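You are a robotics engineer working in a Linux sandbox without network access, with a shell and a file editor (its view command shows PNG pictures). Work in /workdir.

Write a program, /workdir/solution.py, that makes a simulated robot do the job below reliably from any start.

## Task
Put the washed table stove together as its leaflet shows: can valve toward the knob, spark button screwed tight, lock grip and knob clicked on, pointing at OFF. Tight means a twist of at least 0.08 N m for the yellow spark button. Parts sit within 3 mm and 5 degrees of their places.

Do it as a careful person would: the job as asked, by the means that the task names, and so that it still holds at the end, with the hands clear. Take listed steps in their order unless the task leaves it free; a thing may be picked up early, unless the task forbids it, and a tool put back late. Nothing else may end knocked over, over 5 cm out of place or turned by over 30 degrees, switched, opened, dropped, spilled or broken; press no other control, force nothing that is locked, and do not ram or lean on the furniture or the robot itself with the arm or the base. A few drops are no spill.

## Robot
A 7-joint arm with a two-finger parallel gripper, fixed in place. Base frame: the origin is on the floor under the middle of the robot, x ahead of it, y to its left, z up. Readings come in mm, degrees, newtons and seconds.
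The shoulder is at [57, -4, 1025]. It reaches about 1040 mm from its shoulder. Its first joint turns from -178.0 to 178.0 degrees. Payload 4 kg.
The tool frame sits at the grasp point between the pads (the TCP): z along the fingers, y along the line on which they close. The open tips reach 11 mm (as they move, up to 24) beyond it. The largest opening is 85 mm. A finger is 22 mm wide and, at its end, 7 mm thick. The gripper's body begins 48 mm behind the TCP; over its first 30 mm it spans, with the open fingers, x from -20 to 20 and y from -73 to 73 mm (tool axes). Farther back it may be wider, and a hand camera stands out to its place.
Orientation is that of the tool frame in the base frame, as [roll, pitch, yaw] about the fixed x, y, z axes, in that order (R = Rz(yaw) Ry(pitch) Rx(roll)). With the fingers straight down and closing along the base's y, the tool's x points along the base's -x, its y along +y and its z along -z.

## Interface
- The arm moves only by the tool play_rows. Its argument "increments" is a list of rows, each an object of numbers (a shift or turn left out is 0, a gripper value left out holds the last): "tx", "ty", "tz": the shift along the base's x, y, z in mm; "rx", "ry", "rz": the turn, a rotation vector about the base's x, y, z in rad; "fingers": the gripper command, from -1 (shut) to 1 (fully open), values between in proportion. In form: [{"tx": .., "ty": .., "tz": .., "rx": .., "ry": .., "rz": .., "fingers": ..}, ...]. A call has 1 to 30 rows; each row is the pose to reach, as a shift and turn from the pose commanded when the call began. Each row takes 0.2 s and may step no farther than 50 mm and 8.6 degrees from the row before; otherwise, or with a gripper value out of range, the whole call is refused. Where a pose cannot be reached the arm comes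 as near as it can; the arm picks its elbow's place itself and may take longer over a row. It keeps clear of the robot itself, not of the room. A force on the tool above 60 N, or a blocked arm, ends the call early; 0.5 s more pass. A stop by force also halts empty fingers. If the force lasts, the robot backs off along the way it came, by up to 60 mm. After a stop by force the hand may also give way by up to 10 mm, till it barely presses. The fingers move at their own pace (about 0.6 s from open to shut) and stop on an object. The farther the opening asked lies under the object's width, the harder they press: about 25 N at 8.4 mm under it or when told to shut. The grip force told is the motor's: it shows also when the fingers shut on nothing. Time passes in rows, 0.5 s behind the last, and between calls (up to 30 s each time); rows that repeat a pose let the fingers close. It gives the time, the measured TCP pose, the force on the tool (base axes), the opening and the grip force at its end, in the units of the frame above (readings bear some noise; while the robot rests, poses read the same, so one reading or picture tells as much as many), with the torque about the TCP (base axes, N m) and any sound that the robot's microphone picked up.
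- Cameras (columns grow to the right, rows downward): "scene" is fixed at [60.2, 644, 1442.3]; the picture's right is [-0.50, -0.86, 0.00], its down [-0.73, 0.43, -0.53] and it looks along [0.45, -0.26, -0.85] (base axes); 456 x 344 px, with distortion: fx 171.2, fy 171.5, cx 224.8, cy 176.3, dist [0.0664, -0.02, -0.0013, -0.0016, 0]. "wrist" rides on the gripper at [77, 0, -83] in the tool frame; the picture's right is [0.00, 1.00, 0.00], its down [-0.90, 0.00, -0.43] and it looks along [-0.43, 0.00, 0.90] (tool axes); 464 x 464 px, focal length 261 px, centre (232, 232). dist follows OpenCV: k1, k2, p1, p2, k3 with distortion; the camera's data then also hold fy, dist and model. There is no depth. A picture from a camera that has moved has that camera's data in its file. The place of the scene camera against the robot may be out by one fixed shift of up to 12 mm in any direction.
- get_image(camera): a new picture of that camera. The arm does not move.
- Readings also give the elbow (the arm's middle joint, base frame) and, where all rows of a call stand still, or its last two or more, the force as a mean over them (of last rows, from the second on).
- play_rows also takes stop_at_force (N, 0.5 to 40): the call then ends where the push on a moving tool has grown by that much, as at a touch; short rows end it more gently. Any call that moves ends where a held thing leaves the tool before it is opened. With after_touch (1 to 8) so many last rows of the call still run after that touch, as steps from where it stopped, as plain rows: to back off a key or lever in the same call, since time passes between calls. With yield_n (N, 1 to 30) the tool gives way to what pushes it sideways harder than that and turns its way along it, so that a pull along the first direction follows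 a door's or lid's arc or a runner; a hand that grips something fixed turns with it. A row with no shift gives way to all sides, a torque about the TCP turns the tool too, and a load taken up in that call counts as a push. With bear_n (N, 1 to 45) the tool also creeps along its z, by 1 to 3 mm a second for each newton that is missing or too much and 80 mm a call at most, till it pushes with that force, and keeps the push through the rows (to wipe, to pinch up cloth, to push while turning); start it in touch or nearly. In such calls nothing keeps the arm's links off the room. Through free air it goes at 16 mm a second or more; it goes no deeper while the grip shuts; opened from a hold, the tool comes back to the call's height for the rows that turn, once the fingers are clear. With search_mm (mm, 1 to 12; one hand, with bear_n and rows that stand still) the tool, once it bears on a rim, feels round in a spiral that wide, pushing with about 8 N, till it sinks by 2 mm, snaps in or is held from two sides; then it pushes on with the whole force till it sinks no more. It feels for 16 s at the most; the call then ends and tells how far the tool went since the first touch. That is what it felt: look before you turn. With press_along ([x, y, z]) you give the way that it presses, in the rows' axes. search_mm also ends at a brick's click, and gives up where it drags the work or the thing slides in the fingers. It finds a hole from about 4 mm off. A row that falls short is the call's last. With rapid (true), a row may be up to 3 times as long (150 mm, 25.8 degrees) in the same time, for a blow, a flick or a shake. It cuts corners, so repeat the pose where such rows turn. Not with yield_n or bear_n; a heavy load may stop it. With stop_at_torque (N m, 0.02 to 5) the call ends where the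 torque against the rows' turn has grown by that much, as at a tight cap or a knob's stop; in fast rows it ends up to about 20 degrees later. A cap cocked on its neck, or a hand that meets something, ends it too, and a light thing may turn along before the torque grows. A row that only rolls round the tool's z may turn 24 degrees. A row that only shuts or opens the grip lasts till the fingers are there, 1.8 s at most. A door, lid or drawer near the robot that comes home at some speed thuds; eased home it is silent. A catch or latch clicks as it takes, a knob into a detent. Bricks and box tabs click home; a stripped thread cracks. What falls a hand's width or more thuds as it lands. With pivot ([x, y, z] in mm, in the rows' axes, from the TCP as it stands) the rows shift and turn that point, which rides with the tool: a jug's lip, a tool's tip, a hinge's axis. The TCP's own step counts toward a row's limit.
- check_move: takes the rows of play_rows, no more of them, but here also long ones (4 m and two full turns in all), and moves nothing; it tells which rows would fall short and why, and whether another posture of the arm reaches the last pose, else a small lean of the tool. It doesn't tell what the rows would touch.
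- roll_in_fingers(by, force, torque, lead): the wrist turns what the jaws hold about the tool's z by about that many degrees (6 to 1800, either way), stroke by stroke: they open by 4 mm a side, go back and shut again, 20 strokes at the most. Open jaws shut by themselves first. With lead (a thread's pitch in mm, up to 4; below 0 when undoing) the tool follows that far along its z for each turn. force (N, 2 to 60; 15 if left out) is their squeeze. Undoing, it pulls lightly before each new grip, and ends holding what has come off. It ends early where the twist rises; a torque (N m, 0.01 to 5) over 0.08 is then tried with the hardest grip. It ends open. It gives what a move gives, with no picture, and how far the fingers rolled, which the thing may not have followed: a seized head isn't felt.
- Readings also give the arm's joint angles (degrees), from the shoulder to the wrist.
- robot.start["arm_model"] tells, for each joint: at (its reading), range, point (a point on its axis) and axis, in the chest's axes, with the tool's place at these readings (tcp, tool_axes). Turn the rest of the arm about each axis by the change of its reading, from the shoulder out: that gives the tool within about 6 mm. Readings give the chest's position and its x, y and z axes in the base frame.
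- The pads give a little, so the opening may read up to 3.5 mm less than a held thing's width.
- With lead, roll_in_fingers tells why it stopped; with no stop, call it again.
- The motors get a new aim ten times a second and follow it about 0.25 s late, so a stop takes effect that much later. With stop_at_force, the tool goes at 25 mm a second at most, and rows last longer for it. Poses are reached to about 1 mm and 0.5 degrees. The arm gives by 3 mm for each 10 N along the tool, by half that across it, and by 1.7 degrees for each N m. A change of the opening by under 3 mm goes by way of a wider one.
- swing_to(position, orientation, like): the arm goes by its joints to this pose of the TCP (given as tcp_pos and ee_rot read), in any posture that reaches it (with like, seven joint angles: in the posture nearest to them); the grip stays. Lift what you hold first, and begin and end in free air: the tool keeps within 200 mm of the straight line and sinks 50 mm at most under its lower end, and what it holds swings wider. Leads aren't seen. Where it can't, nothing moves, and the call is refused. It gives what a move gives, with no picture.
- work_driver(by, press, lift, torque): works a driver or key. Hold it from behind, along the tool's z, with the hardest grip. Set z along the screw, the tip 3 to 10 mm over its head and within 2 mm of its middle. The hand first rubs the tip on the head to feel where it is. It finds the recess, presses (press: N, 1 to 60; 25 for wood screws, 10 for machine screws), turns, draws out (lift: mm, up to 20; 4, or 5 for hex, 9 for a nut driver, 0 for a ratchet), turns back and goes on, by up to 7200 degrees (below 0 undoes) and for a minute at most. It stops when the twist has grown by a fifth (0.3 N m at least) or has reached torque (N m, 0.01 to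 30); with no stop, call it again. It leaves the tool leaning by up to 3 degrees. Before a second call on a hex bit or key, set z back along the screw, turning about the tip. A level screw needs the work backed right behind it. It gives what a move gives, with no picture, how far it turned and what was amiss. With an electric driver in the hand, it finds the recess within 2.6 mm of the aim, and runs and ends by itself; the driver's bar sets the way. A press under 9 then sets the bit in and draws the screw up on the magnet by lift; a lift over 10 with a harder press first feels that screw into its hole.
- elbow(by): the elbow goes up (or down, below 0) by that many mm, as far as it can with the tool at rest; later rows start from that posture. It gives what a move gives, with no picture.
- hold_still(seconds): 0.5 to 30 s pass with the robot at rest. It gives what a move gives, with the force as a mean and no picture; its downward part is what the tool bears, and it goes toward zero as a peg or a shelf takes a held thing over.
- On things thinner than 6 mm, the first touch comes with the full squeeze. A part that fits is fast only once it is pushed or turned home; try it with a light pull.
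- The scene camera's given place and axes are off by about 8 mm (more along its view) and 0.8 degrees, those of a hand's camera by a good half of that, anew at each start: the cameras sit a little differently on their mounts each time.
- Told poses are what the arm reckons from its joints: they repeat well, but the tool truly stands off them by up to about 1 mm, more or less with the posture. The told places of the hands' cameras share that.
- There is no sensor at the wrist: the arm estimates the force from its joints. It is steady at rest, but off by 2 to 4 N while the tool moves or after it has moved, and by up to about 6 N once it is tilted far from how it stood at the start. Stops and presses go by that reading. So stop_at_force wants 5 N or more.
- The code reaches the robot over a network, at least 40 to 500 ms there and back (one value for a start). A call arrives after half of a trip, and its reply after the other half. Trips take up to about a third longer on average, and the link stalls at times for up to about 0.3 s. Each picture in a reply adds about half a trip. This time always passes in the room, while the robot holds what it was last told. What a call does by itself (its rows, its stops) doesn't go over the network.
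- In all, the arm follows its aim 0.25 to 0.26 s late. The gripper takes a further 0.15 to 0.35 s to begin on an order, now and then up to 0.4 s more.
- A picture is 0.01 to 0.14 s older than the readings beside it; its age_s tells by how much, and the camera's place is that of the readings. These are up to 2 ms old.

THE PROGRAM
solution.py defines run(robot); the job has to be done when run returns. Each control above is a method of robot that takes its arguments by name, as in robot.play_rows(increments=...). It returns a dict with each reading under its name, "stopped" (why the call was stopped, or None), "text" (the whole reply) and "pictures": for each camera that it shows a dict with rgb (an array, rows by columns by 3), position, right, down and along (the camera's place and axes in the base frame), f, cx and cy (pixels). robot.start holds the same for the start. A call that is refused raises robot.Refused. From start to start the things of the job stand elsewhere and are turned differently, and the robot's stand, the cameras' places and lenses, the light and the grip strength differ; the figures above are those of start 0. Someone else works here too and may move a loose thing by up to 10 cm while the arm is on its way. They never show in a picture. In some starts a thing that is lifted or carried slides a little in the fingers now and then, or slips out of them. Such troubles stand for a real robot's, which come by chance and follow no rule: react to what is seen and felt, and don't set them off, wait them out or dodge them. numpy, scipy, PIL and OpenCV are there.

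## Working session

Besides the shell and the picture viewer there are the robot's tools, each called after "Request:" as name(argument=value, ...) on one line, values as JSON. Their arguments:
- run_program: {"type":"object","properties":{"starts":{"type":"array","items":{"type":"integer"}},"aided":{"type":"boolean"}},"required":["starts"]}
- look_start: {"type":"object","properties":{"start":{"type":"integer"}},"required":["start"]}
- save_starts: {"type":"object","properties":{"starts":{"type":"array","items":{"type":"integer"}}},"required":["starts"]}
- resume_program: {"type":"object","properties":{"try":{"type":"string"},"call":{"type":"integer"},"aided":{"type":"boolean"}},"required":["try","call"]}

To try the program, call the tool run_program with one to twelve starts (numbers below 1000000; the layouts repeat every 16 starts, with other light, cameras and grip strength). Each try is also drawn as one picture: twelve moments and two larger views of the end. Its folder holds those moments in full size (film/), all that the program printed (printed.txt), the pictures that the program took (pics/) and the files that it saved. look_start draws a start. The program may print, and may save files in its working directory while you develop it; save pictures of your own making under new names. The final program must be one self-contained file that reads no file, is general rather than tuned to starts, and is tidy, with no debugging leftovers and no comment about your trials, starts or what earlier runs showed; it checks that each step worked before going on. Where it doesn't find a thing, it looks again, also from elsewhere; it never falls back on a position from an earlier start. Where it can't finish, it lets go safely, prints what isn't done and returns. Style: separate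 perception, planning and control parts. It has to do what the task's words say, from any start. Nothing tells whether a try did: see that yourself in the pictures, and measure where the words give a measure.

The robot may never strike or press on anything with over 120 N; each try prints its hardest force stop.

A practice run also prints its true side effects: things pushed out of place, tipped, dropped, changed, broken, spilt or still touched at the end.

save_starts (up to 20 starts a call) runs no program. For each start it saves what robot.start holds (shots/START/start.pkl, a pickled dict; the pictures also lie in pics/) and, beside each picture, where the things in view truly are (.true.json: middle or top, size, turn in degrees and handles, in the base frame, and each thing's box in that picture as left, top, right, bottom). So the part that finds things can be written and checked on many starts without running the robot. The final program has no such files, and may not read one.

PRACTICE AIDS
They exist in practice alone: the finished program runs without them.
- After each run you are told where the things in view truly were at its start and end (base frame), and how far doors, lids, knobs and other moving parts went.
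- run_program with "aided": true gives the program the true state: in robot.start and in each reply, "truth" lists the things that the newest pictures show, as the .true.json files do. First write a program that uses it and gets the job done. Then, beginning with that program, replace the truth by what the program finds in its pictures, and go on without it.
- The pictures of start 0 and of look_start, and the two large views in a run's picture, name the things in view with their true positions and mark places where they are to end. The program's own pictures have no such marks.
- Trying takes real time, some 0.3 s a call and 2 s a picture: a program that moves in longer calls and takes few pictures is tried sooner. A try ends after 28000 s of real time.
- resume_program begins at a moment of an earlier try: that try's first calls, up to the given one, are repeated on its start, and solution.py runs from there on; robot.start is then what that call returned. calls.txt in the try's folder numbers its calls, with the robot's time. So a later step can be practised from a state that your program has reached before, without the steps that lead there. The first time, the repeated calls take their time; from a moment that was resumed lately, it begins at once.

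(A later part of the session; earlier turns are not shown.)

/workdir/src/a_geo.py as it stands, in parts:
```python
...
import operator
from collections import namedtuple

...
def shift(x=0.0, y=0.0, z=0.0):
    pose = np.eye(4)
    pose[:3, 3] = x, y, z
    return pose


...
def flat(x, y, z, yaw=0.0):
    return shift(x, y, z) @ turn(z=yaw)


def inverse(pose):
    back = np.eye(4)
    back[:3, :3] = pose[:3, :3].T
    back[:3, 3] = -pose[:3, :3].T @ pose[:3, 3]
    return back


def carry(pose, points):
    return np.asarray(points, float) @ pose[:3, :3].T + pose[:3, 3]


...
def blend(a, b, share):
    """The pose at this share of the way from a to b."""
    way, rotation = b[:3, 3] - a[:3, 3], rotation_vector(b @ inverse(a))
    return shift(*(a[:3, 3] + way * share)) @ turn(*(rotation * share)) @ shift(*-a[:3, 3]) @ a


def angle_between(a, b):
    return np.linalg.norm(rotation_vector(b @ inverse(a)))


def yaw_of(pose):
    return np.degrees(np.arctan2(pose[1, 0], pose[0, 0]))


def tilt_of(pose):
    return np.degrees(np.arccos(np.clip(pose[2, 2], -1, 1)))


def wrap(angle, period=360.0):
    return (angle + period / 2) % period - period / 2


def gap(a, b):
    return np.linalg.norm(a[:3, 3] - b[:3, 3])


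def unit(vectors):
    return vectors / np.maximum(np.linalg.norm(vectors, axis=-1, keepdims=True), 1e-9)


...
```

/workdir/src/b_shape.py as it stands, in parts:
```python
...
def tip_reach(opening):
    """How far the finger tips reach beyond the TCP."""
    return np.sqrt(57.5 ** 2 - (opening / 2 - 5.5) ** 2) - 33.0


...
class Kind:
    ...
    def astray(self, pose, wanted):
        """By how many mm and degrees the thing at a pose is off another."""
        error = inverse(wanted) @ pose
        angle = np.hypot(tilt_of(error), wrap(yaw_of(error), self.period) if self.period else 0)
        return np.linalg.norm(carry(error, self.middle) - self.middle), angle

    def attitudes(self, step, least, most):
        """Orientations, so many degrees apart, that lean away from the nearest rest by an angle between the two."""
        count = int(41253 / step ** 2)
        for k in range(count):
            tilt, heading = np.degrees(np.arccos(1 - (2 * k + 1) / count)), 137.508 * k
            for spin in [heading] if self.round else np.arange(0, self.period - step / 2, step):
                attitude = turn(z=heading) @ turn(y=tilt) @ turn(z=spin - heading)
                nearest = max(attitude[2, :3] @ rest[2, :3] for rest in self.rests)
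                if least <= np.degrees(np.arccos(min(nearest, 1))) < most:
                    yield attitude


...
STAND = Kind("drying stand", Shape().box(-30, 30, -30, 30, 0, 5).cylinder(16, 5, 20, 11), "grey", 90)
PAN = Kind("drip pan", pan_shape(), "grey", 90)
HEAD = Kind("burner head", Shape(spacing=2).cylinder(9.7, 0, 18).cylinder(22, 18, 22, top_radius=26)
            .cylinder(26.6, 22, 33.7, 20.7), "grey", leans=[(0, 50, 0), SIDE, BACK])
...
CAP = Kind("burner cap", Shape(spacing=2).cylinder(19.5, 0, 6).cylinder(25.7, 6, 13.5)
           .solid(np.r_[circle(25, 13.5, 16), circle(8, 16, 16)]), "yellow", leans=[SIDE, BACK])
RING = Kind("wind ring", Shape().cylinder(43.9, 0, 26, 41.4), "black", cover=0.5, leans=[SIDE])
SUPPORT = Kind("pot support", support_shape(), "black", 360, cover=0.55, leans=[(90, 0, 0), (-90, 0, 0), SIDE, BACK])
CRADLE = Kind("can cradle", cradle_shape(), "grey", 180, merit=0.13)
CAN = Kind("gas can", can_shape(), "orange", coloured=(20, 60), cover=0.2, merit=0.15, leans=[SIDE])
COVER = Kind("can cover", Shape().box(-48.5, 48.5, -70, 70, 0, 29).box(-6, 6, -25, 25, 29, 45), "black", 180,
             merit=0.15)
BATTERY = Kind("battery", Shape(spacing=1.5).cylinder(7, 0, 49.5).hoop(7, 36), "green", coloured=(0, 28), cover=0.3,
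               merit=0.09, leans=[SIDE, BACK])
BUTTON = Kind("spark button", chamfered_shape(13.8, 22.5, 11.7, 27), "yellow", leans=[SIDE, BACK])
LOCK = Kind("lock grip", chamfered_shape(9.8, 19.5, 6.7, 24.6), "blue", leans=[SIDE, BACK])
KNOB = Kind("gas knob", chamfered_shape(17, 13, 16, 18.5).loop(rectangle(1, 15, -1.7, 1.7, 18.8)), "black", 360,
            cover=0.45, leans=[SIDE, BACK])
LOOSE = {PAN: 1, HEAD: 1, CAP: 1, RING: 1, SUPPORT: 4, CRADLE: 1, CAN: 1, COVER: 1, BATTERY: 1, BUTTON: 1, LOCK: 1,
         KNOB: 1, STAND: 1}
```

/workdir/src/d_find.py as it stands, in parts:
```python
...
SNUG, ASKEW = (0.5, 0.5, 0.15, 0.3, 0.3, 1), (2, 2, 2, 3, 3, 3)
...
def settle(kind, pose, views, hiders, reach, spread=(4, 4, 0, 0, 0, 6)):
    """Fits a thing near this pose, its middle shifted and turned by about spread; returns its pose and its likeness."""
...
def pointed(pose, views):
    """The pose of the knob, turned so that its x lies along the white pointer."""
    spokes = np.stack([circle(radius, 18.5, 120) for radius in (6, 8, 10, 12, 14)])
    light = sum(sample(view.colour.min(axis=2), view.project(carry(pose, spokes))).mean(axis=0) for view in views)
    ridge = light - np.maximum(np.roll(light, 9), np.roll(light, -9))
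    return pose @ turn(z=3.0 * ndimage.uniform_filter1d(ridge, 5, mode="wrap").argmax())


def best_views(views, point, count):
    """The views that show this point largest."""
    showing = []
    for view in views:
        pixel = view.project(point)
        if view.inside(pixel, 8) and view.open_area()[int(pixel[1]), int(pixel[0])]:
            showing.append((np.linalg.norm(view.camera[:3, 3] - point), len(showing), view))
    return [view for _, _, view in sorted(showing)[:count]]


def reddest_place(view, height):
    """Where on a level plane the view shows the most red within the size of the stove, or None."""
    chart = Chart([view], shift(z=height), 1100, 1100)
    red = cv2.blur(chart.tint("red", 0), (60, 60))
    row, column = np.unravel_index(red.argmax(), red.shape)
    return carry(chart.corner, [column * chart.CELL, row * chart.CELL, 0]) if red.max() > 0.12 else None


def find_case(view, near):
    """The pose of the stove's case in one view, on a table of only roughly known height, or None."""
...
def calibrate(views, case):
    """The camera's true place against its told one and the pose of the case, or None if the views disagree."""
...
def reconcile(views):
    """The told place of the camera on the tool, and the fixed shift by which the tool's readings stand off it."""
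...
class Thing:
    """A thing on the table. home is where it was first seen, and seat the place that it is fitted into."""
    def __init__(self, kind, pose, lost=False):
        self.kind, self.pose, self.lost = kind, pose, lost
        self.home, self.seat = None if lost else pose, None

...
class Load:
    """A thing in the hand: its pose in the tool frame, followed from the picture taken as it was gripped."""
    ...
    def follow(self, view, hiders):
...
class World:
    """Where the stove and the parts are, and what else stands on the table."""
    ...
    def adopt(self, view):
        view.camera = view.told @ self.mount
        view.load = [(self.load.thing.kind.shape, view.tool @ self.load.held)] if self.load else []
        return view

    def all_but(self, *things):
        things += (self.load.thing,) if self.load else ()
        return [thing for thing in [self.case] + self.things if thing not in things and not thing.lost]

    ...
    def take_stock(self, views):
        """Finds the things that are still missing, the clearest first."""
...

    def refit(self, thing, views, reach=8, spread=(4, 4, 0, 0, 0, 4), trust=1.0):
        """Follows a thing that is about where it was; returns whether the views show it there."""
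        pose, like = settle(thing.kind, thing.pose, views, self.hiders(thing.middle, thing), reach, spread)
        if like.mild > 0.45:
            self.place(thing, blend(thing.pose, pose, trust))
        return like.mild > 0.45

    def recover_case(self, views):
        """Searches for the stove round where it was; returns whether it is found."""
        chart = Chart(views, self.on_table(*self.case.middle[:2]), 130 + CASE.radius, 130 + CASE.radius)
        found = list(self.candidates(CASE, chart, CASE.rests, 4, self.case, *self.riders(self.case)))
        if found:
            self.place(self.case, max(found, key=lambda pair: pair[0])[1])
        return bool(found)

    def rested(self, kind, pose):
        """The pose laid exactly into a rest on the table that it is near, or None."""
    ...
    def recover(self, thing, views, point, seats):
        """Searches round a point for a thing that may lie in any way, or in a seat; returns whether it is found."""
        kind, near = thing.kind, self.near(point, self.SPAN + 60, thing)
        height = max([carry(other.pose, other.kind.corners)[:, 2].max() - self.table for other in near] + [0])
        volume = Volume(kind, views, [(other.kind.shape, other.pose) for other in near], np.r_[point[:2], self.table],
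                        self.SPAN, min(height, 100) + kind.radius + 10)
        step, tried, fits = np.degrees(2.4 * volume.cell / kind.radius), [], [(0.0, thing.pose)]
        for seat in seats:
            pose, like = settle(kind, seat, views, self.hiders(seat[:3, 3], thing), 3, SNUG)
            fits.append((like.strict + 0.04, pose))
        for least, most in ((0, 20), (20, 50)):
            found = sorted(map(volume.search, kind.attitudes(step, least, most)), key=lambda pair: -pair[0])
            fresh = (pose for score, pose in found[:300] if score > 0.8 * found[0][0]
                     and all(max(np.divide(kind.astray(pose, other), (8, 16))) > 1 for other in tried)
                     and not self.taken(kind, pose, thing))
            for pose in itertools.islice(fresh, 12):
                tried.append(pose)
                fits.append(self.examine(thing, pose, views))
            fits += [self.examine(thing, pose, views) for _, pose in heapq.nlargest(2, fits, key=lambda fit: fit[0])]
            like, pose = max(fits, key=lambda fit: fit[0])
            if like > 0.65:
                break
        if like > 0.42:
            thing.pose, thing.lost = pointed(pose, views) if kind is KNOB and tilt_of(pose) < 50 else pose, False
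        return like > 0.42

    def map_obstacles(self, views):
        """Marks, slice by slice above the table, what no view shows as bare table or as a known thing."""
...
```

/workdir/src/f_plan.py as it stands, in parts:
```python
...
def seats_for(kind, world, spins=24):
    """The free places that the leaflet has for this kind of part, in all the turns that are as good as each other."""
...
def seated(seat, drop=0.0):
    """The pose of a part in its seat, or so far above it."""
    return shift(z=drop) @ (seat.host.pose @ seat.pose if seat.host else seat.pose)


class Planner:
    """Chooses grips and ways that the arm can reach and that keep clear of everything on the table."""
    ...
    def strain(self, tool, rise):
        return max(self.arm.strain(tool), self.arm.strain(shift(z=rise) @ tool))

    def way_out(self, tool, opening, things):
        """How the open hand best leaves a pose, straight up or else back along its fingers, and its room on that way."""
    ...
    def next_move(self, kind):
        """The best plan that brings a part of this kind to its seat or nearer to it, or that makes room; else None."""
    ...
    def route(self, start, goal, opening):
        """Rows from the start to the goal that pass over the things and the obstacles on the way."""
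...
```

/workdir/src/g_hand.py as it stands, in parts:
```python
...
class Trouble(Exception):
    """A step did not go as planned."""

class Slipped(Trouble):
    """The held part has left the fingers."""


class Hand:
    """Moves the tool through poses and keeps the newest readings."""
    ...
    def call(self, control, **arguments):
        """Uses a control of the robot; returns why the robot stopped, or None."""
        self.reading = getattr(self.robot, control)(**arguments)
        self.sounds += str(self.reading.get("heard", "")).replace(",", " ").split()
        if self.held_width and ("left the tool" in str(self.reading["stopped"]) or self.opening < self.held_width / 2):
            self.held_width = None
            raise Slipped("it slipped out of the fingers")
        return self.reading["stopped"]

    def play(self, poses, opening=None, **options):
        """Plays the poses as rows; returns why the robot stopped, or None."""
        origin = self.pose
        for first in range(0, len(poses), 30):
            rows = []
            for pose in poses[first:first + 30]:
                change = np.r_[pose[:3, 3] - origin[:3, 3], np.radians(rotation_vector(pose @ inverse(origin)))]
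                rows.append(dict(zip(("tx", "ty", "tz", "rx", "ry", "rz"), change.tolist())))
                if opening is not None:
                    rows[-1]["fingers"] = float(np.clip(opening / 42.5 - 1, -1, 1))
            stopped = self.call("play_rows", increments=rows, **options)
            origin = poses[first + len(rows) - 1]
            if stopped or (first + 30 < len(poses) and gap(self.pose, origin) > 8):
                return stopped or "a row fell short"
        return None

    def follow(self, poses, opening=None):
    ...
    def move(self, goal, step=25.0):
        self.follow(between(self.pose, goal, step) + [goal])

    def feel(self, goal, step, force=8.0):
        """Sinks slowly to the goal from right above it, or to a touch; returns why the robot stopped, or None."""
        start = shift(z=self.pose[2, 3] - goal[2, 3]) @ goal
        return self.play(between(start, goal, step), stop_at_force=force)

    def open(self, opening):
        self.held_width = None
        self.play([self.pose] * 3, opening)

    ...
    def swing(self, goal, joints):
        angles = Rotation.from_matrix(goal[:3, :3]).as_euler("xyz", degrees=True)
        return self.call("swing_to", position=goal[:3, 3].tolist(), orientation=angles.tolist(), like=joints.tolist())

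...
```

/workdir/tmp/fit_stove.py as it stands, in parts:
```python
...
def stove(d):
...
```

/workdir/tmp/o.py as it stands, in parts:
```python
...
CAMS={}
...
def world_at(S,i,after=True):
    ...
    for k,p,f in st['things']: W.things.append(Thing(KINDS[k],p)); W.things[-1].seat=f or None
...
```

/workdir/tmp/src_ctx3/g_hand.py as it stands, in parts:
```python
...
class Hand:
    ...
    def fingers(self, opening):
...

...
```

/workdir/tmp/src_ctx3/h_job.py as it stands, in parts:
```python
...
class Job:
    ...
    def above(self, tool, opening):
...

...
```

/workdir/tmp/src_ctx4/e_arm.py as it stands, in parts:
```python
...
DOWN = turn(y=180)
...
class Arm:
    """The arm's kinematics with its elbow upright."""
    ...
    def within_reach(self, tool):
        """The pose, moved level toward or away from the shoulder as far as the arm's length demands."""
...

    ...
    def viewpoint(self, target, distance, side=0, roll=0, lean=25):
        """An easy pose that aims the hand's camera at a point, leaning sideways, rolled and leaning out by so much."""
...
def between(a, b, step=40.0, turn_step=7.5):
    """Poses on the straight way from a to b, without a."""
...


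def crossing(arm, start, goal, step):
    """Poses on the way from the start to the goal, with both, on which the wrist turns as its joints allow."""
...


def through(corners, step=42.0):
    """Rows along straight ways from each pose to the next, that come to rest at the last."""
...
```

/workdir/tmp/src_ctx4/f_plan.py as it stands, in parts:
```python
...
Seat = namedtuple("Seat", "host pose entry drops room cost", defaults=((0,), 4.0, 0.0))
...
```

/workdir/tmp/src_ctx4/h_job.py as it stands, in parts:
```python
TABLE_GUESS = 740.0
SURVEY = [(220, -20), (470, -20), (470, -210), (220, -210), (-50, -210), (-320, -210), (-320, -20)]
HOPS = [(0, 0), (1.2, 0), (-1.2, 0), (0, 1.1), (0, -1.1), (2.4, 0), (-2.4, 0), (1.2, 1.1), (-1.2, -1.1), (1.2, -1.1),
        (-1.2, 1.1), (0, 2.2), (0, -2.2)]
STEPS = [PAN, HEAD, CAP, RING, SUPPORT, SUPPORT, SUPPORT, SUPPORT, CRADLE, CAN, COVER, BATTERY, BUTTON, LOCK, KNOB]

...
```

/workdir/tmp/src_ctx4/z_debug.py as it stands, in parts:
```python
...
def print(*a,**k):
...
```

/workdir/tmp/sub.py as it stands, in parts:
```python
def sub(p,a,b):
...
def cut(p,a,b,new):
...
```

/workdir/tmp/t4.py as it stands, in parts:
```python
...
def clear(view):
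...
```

```bash
cd /workdir/tmp && cat o1.txt | tail -2; python - <<'E'
from sub import *
sub('g_hand.py','''        self.reading = getattr(self.robot, control)(**arguments)
''','''        try:
            self.reading = getattr(self.robot, control)(**arguments)
        except self.robot.Refused as refusal:
            raise Trouble(f"the robot refused: {refusal}") from refusal
''')
sub('g_hand.py','''            origin = poses[first + len(rows) - 1]
''','''            origin = poses[first + len(rows) - 1]
            if "left the tool" in str(stopped):
                nearest = min(range(first, first + len(rows)), key=lambda k: gap(poses[k], self.pose))
                return self.play(between(self.pose, poses[nearest]) + poses[nearest + 1:], opening, **options)
''')
sub('g_hand.py','''    def feel(self, goal, step, force=8.0):
        """Sinks slowly to the goal from right above it, or to a touch; returns why the robot stopped, or None."""
        start = shift(z=self.pose[2, 3] - goal[2, 3]) @ goal
        return self.play(between(start, goal, step), stop_at_force=force)
''','''    def feel(self, goal, step, way=UP):
        """Sinks slowly to the goal from this way, or to a touch; returns why the robot stopped, or None."""
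        start = shift(*(way * (self.pose[2, 3] - goal[2, 3]) / way[2])) @ goal
        return self.play(between(start, goal, step), stop_at_force=8.0)
''')
cut('h_job.py','STEPS = [',None,'''STEPS = [PAN, HEAD, CAP, RING, SUPPORT, CRADLE, CAN, COVER, BATTERY, BUTTON, LOCK, KNOB]


class Job:
    def __init__(self, robot):
        self.hand, self.arm = Hand(robot), Arm(robot.start)
        self.world = self.planner = None
        self.tight = False

    # ---- moving about

    def glide(self, goal):
        self.hand.play(through([self.arm.within_reach(pose) for pose in crossing(self.arm, self.hand.pose, goal, 38)]))

    def straighten(self, drift=20):
        """Swings the elbow back upright, in steps so small that the tool stays where it is."""
        pose, joints = self.hand.pose, np.array(self.hand.reading["joint angles"])
        if abs(wrap(joints[2])) > drift:
            for share in np.linspace(0, 1, int(abs(wrap(joints[2])) / 28) + 2)[1:]:
                self.hand.swing(pose, joints + share * wrap(self.arm.joints(pose) - joints))

    def travel(self, goal, opening=None):
        """Goes to the lowest clear pose above the goal."""
        hand, widest = self.hand, max(self.hand.opening, opening or 0)
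        goal = self.planner.above(goal, widest)
        for drift in (25, 0, 0):
            self.straighten(drift)
            hand.follow(self.planner.route(hand.pose, goal, widest), opening)
            if gap(hand.pose, goal) < 8 and angle_between(hand.pose, goal) < 3:
                return self.straighten()
        raise Trouble("the arm fell short")

    def rise(self):
        """Draws the hand clear of what is round it, gently at first."""
        hand, world = self.hand, self.world
        way = UP if world.load else self.planner.way_out(hand.pose, hand.opening, world.all_but())[0]
        first = shift(*(way * (15 if way is UP else 35))) @ hand.pose
        hand.follow(between(hand.pose, first, 4) + through([first, self.planner.above(first, hand.opening)], 25))

    # ---- looking

    def look(self):
        return self.world.adopt(self.hand.view())

    def look_at_load(self):
        world, view = self.world, self.look()
        world.load.follow(view, world.hiders(self.hand.pose[:3, 3]))
        return world.adopt(view)

    def look_round(self, point, distance=280):
        views = []
        for side, lean in ((-25, 10), (0, 45), (25, 10)):
            self.travel(self.arm.viewpoint(point, distance, side, lean=lean), 85)
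            views.append(self.look())
        return views

    def find_stove(self):
        near = reddest_place(self.hand.view("scene"), TABLE_GUESS + 60)
        first = self.arm.viewpoint(near - [0, 0, 60], 370)
        self.hand.swing(first, self.arm.joints(first))
        views = [self.hand.view()]
        near = reddest_place(views[0], TABLE_GUESS + 60)
        case = find_case(views[0], near - [0, 0, 60])
        for distance, side, roll, lean in ((300, 30, 0, 25), (230, 0, 100, 0), (230, 0, -100, 0), (300, -30, 0, 25)):
            self.glide(self.arm.viewpoint(carry(case, (0, -20, 60)), distance, side, roll, lean))
            views.append(self.hand.view())
        self.world = World(*calibrate(views, case))
        self.planner = Planner(self.arm, self.world)
        return [self.world.adopt(view) for view in views]

    def survey(self):
        views = self.find_stove()
        world = self.world
        for x, y in SURVEY:
            self.glide(self.arm.viewpoint(carry(world.case.pose, (x, y, 0)), 370))
            views.append(self.look())
        self.hand.camera, self.hand.bias = reconcile(views)
        world.take_stock(views)
        world.map_obstacles(views)
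        world.things += [Thing(kind, world.case.pose, lost=True) for kind in STEPS
                         for _ in range(LOOSE[kind] - sum(thing.kind is kind for thing in world.things))]

    def look_past_load(self):
        """Views from where the load hides least of the stove."""
        world, start, view, views = self.world, self.hand.pose, self.look(), []
        steps = [np.array([x, y, 110.0]) for x, y in itertools.product(range(-210, 211, 70), repeat=2)]
        steps = sorted((step for step in steps if self.arm.strain(shift(*step) @ start) < 2),
                       key=lambda step: -world.shown(world.case, view, step))
        while steps and len(views) < 3:
            self.travel(shift(*steps[0]) @ start)
            views.append(self.look_at_load())
            steps = [step for step in steps if np.linalg.norm(step - steps[0]) > 90]
        return views

    def find_stove_again(self):
        world = self.world
        for distance in (330, 400):
            views = self.look_past_load() if world.load else self.look_round(world.case.middle, distance)
            if world.refit(world.case, views, 5, (1, 1, 0, 0, 0, 0.3)) or world.recover_case(views):
                return
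        raise Trouble("the stove is not in sight")

    def review(self, point):
        """Looks afresh at what is round a point, and searches there for what is no longer where it was."""
        world, point = self.world, np.r_[point[:2], self.world.table + 40]
        views = self.look_round(point)
        if world.in_sight(world.case, views) and not world.refit(world.case, views, 5, (1, 1, 0, 0, 0, 0.3)):
            self.find_stove_again()
        for thing in world.near(point, 130, world.case):
            if not thing.seat:
                thing.lost = not world.refit(thing, views, least=0.55)
            elif world.in_sight(thing, views) and world.sits(thing, seated(thing.seat), views) is False:
                thing.lost, thing.seat = True, None
        for thing in sorted((thing for thing in world.things if thing.lost), key=lambda thing: -thing.kind.radius):
            seats = seats_for(thing.kind, world, 1) if self.in_turn(thing.kind) else []
            if world.recover(thing, views, point, [seated(seat) for seat in seats]):
                thing.seat = next((seat for seat in seats if thing.kind.fits(thing.pose, seated(seat))), None)

    def seek(self, thing):
        """Searches the table for a lost thing, from where it was last seen outward."""
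        places = [carry(self.world.case.pose, (x, y, 0)) for x, y in SURVEY + [(-75, 0), (75, 0)]]
        for place in sorted(places, key=lambda place: np.linalg.norm(place - thing.middle)):
            if thing.lost:
                self.review(place)
        if thing.lost:
            raise Trouble(f"the {thing.kind.name} is not to be found")

    # ---- handling

    def pick(self, plan):
        hand, world, thing, grip = self.hand, self.world, plan.thing, plan.grip
        way = self.planner.way_out(thing.pose @ grip.tool, grip.wide, world.all_but())[0]

        def hovering(height):
            tool, top = thing.pose @ grip.tool, carry(thing.pose, thing.kind.corners)[:, 2].max()
            lowest = carry(tool, (0, 0, tip_reach(grip.wide)))[2] - 11 * np.hypot(*tool[:2, 2])
            return shift(*(way * (top + height - lowest) / way[2])) @ tool

        self.travel(hovering(12), grip.wide)
        for height in (12, 6):
            view = self.look()
            if world.in_sight(thing, [view]) and not world.refit(thing, [view]) and not thing.doubted:
                thing.doubted = True
                raise Trouble("it is not where it was")
            hand.move(hovering(height))
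        tool, thing.doubted = thing.pose @ grip.tool, False
        if hand.feel(tool, 4, way) or not hand.grip(grip.width):
            self.planner.failed.append(tool)
            world.phantoms += [thing.middle] * (hand.opening < 1)
            hand.open(grip.wide)
            raise Trouble("the fingers did not get hold of it")
        view = self.look()
        world.refit(thing, [view], 5, (0.3, 0.3, 0.02, 0.1, 0.1, 0.5) if world.rested(thing.kind, thing.pose) is not None
                    else (1, 1, 0.7, 2, 2, 2))
        world.load = Load(thing, carry(inverse(grip.tool), grip.touch), view)
        self.rise()

    def tool_at(self, seat, height, aside=(0, 0)):
        """The pose that holds the load so far above its seat, and so far along and across the pads."""
        tool = seated(seat, height) @ inverse(self.world.load.held)
        across = unit(tool[:3, 1] * [1, 1, 0])
        return shift(*(aside[0] * np.cross([0, 0, 1], across) + aside[1] * across)) @ tool

    def sight_seat(self, seat, views, anchor):
        """Follows the stove and the bearer of the seat; returns False if the newest view denies the stove's place."""
        world = self.world
        world.place(world.case, anchor)
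        shown = [world.shown(world.case, view) for view in views]
        if shown[-1] > 30 and not world.refit(world.case, views[-1:], 4, (0.3, 0.3, 0, 0, 0, 0.1), 0.0):
            return False
        if sum(shown) > 150:
            world.refit(world.case, views, 5, (0.3, 0.3, 0, 0, 0, 0.1))
        else:
            world.refit(world.case, views, 0, (0.1, 0.1, 0, 0, 0, 0.03))
        if seat.host is not world.case:
            world.refit(seat.host, views, 3, (0.3, 0.3, 0, 0, 0, 0.2), 0.4)
        return True

    def approach(self, seat, sure=False):
        """Brings the load right over its seat."""
        self.travel(self.tool_at(seat, seat.entry + 15))
        views, anchor = [], self.world.case.pose
        for height in (seat.entry + 12, seat.entry + 4):
            views.append(self.look_at_load())
            if seat.host and not self.sight_seat(seat, views, anchor) and not sure:
                self.rise()
                self.find_stove_again()
                return self.approach(seat, True)
            self.hand.move(self.tool_at(seat, height))

    def insert(self, plan, hops):
        """Sinks the load into its seat, a little aside each time that it meets a rim; returns whether it is in."""
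        hand, load, seat, kind = self.hand, self.world.load, plan.seat, plan.thing.kind
        clicks = seat.host and kind in (LOCK, KNOB)
        for k, aside in enumerate(hops):
            if k:
                raised = shift(z=self.tool_at(seat, seat.entry + 8)[2, 3] - hand.pose[2, 3]) @ hand.pose
                hand.play(between(hand.pose, raised, 10) + between(raised, self.tool_at(seat, seat.entry + 4, aside), 2))
            hand.sounds.clear()
            hand.feel(self.tool_at(seat, plan.drop or (-6 if clicks else -2), aside), 1.5)
            self.look_at_load()
            short = (carry(hand.pose @ load.held, kind.corners) - carry(seated(seat, plan.drop), kind.corners))[:, 2].max()
            if "snap" in hand.sounds if clicks else short < seat.caught:
                return True
        return False

    def put(self, plan):
        hand, world, seat = self.hand, self.world, plan.seat
        self.approach(seat)
        if not self.insert(plan, HOPS[:5]):
            self.rise()
            self.find_stove_again()
            self.approach(seat, True)
            if not self.insert(plan, HOPS):
                raise Trouble("it does not go in")
        hand.open(plan.grip.loose)
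        plan.thing.pose, world.load = seated(seat), None
        if plan.thing.kind is BUTTON and seat.host:
            self.screw(plan)
        self.rise()
        hand.open(85)

    def screw(self, plan):
        hand, rolled = self.hand, 0
        for tips in (81, 79.5, 78.5, 78.5, 78.5):
            hand.open(plan.grip.loose + 4)
            hand.move(flat(*plan.thing.pose[:2, 3], self.world.table + tips + tip_reach(plan.grip.width),
                           yaw_of(hand.pose) + 180) @ DOWN)
            stopped = hand.call("roll_in_fingers", by=800, force=25, torque=0.15, lead=1.5)
            rolled += hand.reading["fingers rolled"]
            self.tight = bool(stopped) and hand.reading["fingers rolled"] < 60
            if self.tight and rolled > 500:
                return
        hand.call("roll_in_fingers", by=-1800, force=25, lead=-1.5)
        hand.open(plan.grip.loose)
        raise Trouble("it does not screw in")

    def check(self, plan):
        """Sees whether the part sits in its seat."""
        world, thing, seat, views = self.world, plan.thing, plan.seat, [self.look()]
        world.refit(world.case, views, 5, (0.5, 0.5, 0, 0, 0, 0.2), 0.5)
        if world.sits(thing, seated(seat), views) and "pop" not in self.hand.sounds:
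            thing.seat = seat
        else:
            thing.lost = True
            self.review(thing.middle)

    def let_go(self, plan):
        """Sets a held part down in a free place, and draws the hand clear."""
        hand, world = self.hand, self.world
        try:
            if world.load and hand.held_width:
                self.rise()
                self.put(self.planner.aside(plan.thing, plan.grip._replace(tool=inverse(world.load.held)))
                         or plan._replace(seat=Seat(None, plan.thing.pose, 0, np.inf), drop=0))
        except Trouble:
            if hand.held_width:
                hand.feel(shift(z=-200) @ hand.pose, 5)
        if world.load:
            plan.thing.pose, world.load = hand.pose @ world.load.held, None
            plan.thing.lost = True
            hand.open(plan.grip.loose)
        self.rise()

    # ---- the job

    def due(self):
        """The kinds of which a part is still to be fitted, in the leaflet's order."""
        return [kind for kind in STEPS if any(thing.kind is kind and not thing.seat for thing in self.world.things)]

    def in_turn(self, kind):
        return kind in self.due()[:1]

    def attempt(self, kind):
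        """Tries to bring a part of this kind to its seat, or nearer to it."""
        for thing in self.world.things:
            if thing.lost and thing.kind is not STAND:
                return self.seek(thing)
        plan = self.planner.next_move(kind)
        if not plan:
            thing = next(thing for thing in self.world.things if thing.kind is kind and not thing.seat)
            thing.lost = True
            return self.review(thing.middle)
        try:
            self.pick(plan)
            self.put(plan)
            if plan.seat.host:
                return self.check(plan)
            plan.thing.lost = True
        except Trouble as trouble:
            print(f"TROUBLE {kind.name}: {trouble}")
            self.let_go(plan)
        self.review(plan.thing.middle)

    def assemble(self):
        attempts = Counter()
        while self.due():
            kind = self.due()[0]
            attempts[kind] += 1
            if attempts[kind] > 6 + 4 * LOOSE[kind]:
                raise Trouble(f"the {kind.name} could not be fitted")
            self.attempt(kind)
            if not self.due():
                self.review(self.world.case.middle)
''')
sub('a_geo.py','from collections import namedtuple','from collections import Counter, namedtuple')
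sub('b_shape.py','    def attitudes(','''    def fits(self, pose, wanted):
        off, angle = self.astray(pose, wanted)
        return off < 2.7 and angle < 4.0

    def attitudes(''')
sub('d_find.py','self.home, self.seat = None if lost else pose, None','self.home, self.seat, self.doubted = None if lost else pose, None, False')
cut('d_find.py','    def refit(self','    def recover_case','''    def in_sight(self, thing, views):
        """Whether the views should show enough of a thing to tell if it is there."""
        enough = min(0.12 * len(thing.kind.shape.points), 100)
        return sum(self.shown(thing, view) for view in views) > enough * len(views)

    def refit(self, thing, views, reach=8, spread=(4, 4, 0, 0, 0, 4), trust=1.0, least=0.45):
        """Follows a thing that is about where it was; returns whether the views show it there."""
        pose, like = settle(thing.kind, thing.pose, views, self.hiders(thing.middle, thing), reach, spread)
        if like.mild > least:
            self.place(thing, blend(thing.pose, pose, trust))
        return like.mild > least

    def sits(self, thing, seat, views):
        """Whether the views show a thing in its seat, rather than nowhere or askew."""
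        hiders = self.hiders(seat[:3, 3], thing)
        snug, askew = (settle(thing.kind, seat, views, hiders, 6, spread) for spread in (SNUG, ASKEW))
        pose, like = askew if askew[1].edges > snug[1].edges + 0.1 else snug
        if like.mild > 0.45 and thing.kind.fits(pose, seat):
            thing.pose = pose
            return True
        return False

''')
sub('h_job.py','and world.sits(thing, seated(thing.seat), views) is False:','and not world.sits(thing, seated(thing.seat), views):')
E
```

```text
6 39s p pan:0.2  head:0.0 r cap:0.0  ring:0.3 pport:0.0 pport:0.1 pport:0.2 pport:0.6 radle:0.7 s can:1.4 cover:0.1 ttery:0.0 utton:0.2  grip:0.0  knob:0.2
7 38s p pan:0.5  head:0.1 r cap:0.0  ring:0.3 pport:0.1 pport:0.1 pport:3.6 pport:6.2 radle:0.7 s can:1.2 cover:0.8 ttery:0.0 utton:0.0  grip:0.0  knob:0.6
```

```bash
cd /workdir/tmp && python - <<'E'
from sub import *
sub('h_job.py','''        self.world = self.planner = None
        self.tight = False
''','''        self.world = self.planner = self.plan = None
''')
sub('h_job.py','''LOCK, KNOB]


class Job''','''LOCK, KNOB]
HELD_BY = {PAN: HEAD, HEAD: CAP, CRADLE: CAN, CAN: COVER, BATTERY: BUTTON, BUTTON: BUTTON}


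class Job''')
cut('h_job.py','    def rise(self):','    # ---- looking','''    def rise(self):
        """Draws the hand clear of what is round it, gently at first."""
        hand, world = self.hand, self.world
        way = UP if world.load else self.planner.way_out(hand.pose, hand.opening, world.all_but())[0]
        first = shift(*(way * (15 if way is UP else 35))) @ hand.pose
        if hand.play(between(hand.pose, first, 4), stop_at_force=25) and world.load:
            raise Trouble("it is stuck")
        hand.follow(through([hand.pose, self.planner.above(first, hand.opening)], 25))

''')
cut('h_job.py','    def review(self','    # ---- handling','''    def recover(self, views, point):
        """Searches the views for each lost thing, the largest first."""
        world = self.world
        for thing in sorted((thing for thing in world.things if thing.lost), key=lambda thing: -thing.kind.radius):
            seats = seats_for(thing.kind, world, 1) if thing.kind in self.due()[:1] else []
            if world.recover(thing, views, point, [seated(seat) for seat in seats]):
                thing.seat = next((seat for seat in seats if thing.kind.fits(thing.pose, seated(seat))), None)

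    def review(self, point, distance=280):
        """Looks afresh at what is round a point, and searches there for what is no longer where it was."""
        world, point = self.world, np.r_[point[:2], self.world.table + 40]
        views = self.look_round(point, distance)
        if world.in_sight(world.case, views) and not world.refit(world.case, views, 5, (1, 1, 0, 0, 0, 0.3)):
            self.find_stove_again()
        self.recover(views, point)
        fitted = [thing.kind for thing in world.things if thing.seat]
        moved = [thing for thing in world.near(point, 130, world.case)
                 if not (thing.seat and HELD_BY.get(thing.kind) in fitted) and world.in_sight(thing, views)
                 and not (world.sits(thing, seated(thing.seat), views) if thing.seat else world.refit(thing, views))]
        for thing in moved:
            thing.lost, thing.seat = True, None
        if moved:
            self.recover(views, point)

    def seek(self, thing):
        """Searches the table for a lost thing, from where it was last seen outward."""
        places = [carry(self.world.case.pose, (x, y, 0)) for x, y in SURVEY + [(-75, 0), (75, 0)]]
        places.sort(key=lambda place: np.linalg.norm(place - thing.middle))
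        for distance, place in itertools.product((280, 220), places):
            self.review(place, distance)
            if not thing.lost:
                return
        raise Failure(f"the {thing.kind.name} is not to be found")

''')
cut('h_job.py','    def screw(self',None,'''    def screw(self, plan):
        """Screws the button tight; undoes it again if it jams early or never gets tight."""
        hand, rolled = self.hand, 0
        for tips in (81, 79.5, 78.5, 78.5, 78.5):
            hand.open(plan.grip.loose + 4)
            hand.move(flat(*plan.thing.pose[:2, 3], self.world.table + tips + tip_reach(plan.grip.width),
                           yaw_of(hand.pose) + 180) @ DOWN)
            stopped = hand.call("roll_in_fingers", by=800, force=25, torque=0.15, lead=1.5)
            rolled += hand.reading["fingers rolled"]
            if stopped and hand.reading["fingers rolled"] < 60 and rolled > 500:
                return
        hand.call("roll_in_fingers", by=-1800, force=25, lead=-1.5)
        hand.open(plan.grip.loose)
        raise Trouble("it does not screw in")

    def check(self, plan):
        """Notes the part as fitted if a picture shows it in its seat; the button has shown that by getting tight."""
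        world, thing, seat, views = self.world, plan.thing, plan.seat, [self.look()]
        world.refit(world.case, views, 5, (0.5, 0.5, 0, 0, 0, 0.2), 0.5)
        if world.sits(thing, seated(seat), views) and "pop" not in self.hand.sounds or thing.kind is BUTTON:
            thing.seat = seat

    def let_go(self):
        """Sets a held part down in a free place, and draws the hand clear."""
        hand, world, plan = self.hand, self.world, self.plan
        if world.load and hand.held_width:
            try:
                self.rise()
                self.put(self.planner.aside(plan.thing, plan.grip._replace(tool=inverse(world.load.held)))
                         or plan._replace(seat=Seat(None, plan.thing.pose, 0, np.inf), drop=0))
            except Trouble:
                if hand.held_width:
                    hand.feel(shift(z=-200) @ hand.pose, 5)
        if world.load:
            plan.thing.pose, plan.thing.lost, world.load = hand.pose @ world.load.held, True, None
        hand.open(max(plan.grip.loose, hand.opening))
        self.rise()

    # ---- the job

    def due(self):
        """The kinds of which a part is still to be fitted, in the leaflet's order."""
        return [kind for kind in STEPS if any(thing.kind is kind and not thing.seat for thing in self.world.things)]

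    def attempt(self, kind):
        """Tries to bring a part of this kind to its seat or nearer to it; an unfinished plan is cleared up first."""
        things = [thing for thing in self.world.things if thing.kind is kind and not thing.seat]
        if self.plan:
            self.let_go()
            point, self.plan = self.plan.thing.middle, None
            self.review(point)
        elif any(thing.lost for thing in things):
            self.seek(next(thing for thing in things if thing.lost))
        elif plan := self.planner.next_move(kind):
            self.plan = plan
            self.pick(plan)
            self.put(plan)
            self.plan = None
            if plan.seat.host:
                self.check(plan)
            if not plan.thing.seat:
                plan.thing.lost = True
                self.review(plan.thing.middle)
        else:
            things[0].lost = True
            self.review(things[0].middle)

    def assemble(self):
        attempts = Counter()
        while self.due():
            kind = self.due()[0]
            attempts[kind] += 1
            if attempts[kind] > 12 + 4 * LOOSE[kind]:
                raise Failure(f"the {kind.name} could not be fitted")
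            try:
                self.attempt(kind)
                if not self.due():
                    self.review(self.world.case.middle)
            except Trouble as trouble:
                print(f"{kind.name}: {trouble}")
''')
sub('g_hand.py','class Slipped(Trouble):\n    """The held part has left the fingers."""','class Failure(Exception):\n    """The job cannot be finished."""')
sub('g_hand.py','raise Slipped(','raise Trouble(')
sub('d_find.py','''        if like.mild > least:
            self.place(thing, blend(thing.pose, pose, trust))
        return like.mild > least
''','''        if like.mild < 0.45 or misturned(thing.kind, pose, views):
            return False
        self.place(thing, blend(thing.pose, pose, trust))
        return True
''')
sub('d_find.py',', trust=1.0, least=0.45):',', trust=1.0):')
sub('d_find.py','''        if like.mild > 0.45 and thing.kind.fits(pose, seat):
            thing.pose = pose
            return True
        return False
''','''        if like.mild < 0.45 or not thing.kind.fits(pose, seat) or misturned(thing.kind, pose, views):
            return False
        thing.pose = pose
        return True
''')
sub('d_find.py','def best_views(','''def misturned(kind, pose, views):
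    return kind is KNOB and tilt_of(pose) < 50 and angle_between(pose, pointed(pose, views)) > 20


def best_views(''')
sub('d_find.py','fits.append((like.strict + 0.04, pose))','fits.append((like.strict + 0.08, pose))')
E
cat > t18.py <<'E'
from o import *
for run in ('017','016_start4'):
    S=pickle.load(open(glob.glob(f'/workdir/runs/{run}*')[0]+'/shots.pkl','rb')); CAMS.clear()
    for i in range(13,len(S)):
        if 'knob' in S[i]['tag']:
            W,v=world_at(S,i); k=[t for t in W.things if t.kind is KNOB][0]; print(run,i,round(angle_between(k.pose,pointed(k.pose,[v]))),W.in_sight(k,[v]))
E
OMP_NUM_THREADS=1 python t18.py | tr '\n' ';'; cat ../runs/017_start2/pics/060*.json | head -c 300; ls ../runs/017_start2/pics | grep png | sed -n '1,8p;60,64p'
```

```text
017 163 0 True;017 164 0 True;017 165 0 True;017 166 0 True;017 167 0 True;017 168 0 True;017 169 3 True;017 170 0 True;017 171 0 True;016_start4 122 0 True;016_start4 123 0 True;016_start4 124 0 True;016_start4 125 0 True;016_start4 126 0 True;016_start4 127 0 True;016_start4 128 0 True;000_scene.png
000_wrist.png
001_scene.png
004_wrist.png
007_wrist.png
009_wrist.png
012_wrist.png
014_wrist.png
190_wrist.png
194_wrist.png
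196_wrist.png
200_wrist.png
205_wrist.pngcat: '../runs/017_start2/pics/060*.json': No such file or directory
```

```bash
cd /workdir && wc -l src/*.py && cat mk.py && cat pr.sh
```

```text
    95 src/a_geo.py
   299 src/b_shape.py
   192 src/c_see.py
   536 src/d_find.py
    96 src/e_arm.py
   328 src/f_plan.py
    97 src/g_hand.py
   319 src/h_job.py
    81 src/z_debug.py
  2043 total
# mk.py [final] | [first last [run]] : builds solution.py
import sys,glob,pickle,base64,zlib
a=sys.argv[1:]
files=sorted(glob.glob('/workdir/src/[a-y]_*.py')); s=''.join(open(f).read() for f in files)
if a[:1]!=['final']:
    d=open('/workdir/src/z_debug.py').read()
    if len(a)>=2: d=d.replace('FIRST,LAST=0,15',f'FIRST,LAST={a[0]},{a[1]}')
    if len(a)>=3:
        st=pickle.load(open(f'/workdir/runs/{a[2]}/states.pkl','rb'))[int(a[0])]; print('resume at call',st['calls'])
        d=d.replace('RESUME=None','RESUME='+repr(base64.b64encode(zlib.compress(pickle.dumps(st)))))
    s+=d
compile(s,'solution.py','exec'); open('/workdir/solution.py','w').write(s); print(s.count('\n'),'lines')
#!/bin/bash
# pr.sh run [all]: condensed log
f=$(ls -d /workdir/runs/$1* | head -1)/log.txt
if [ -n "$2" ]; then cut -c1-${W:-200} $f; else grep -v -E "pic [0-9]+$|elbow|play_[0-9]+ .*q3=-?[0-9]+ *$" $f | cut -c1-${W:-200}; fi
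```

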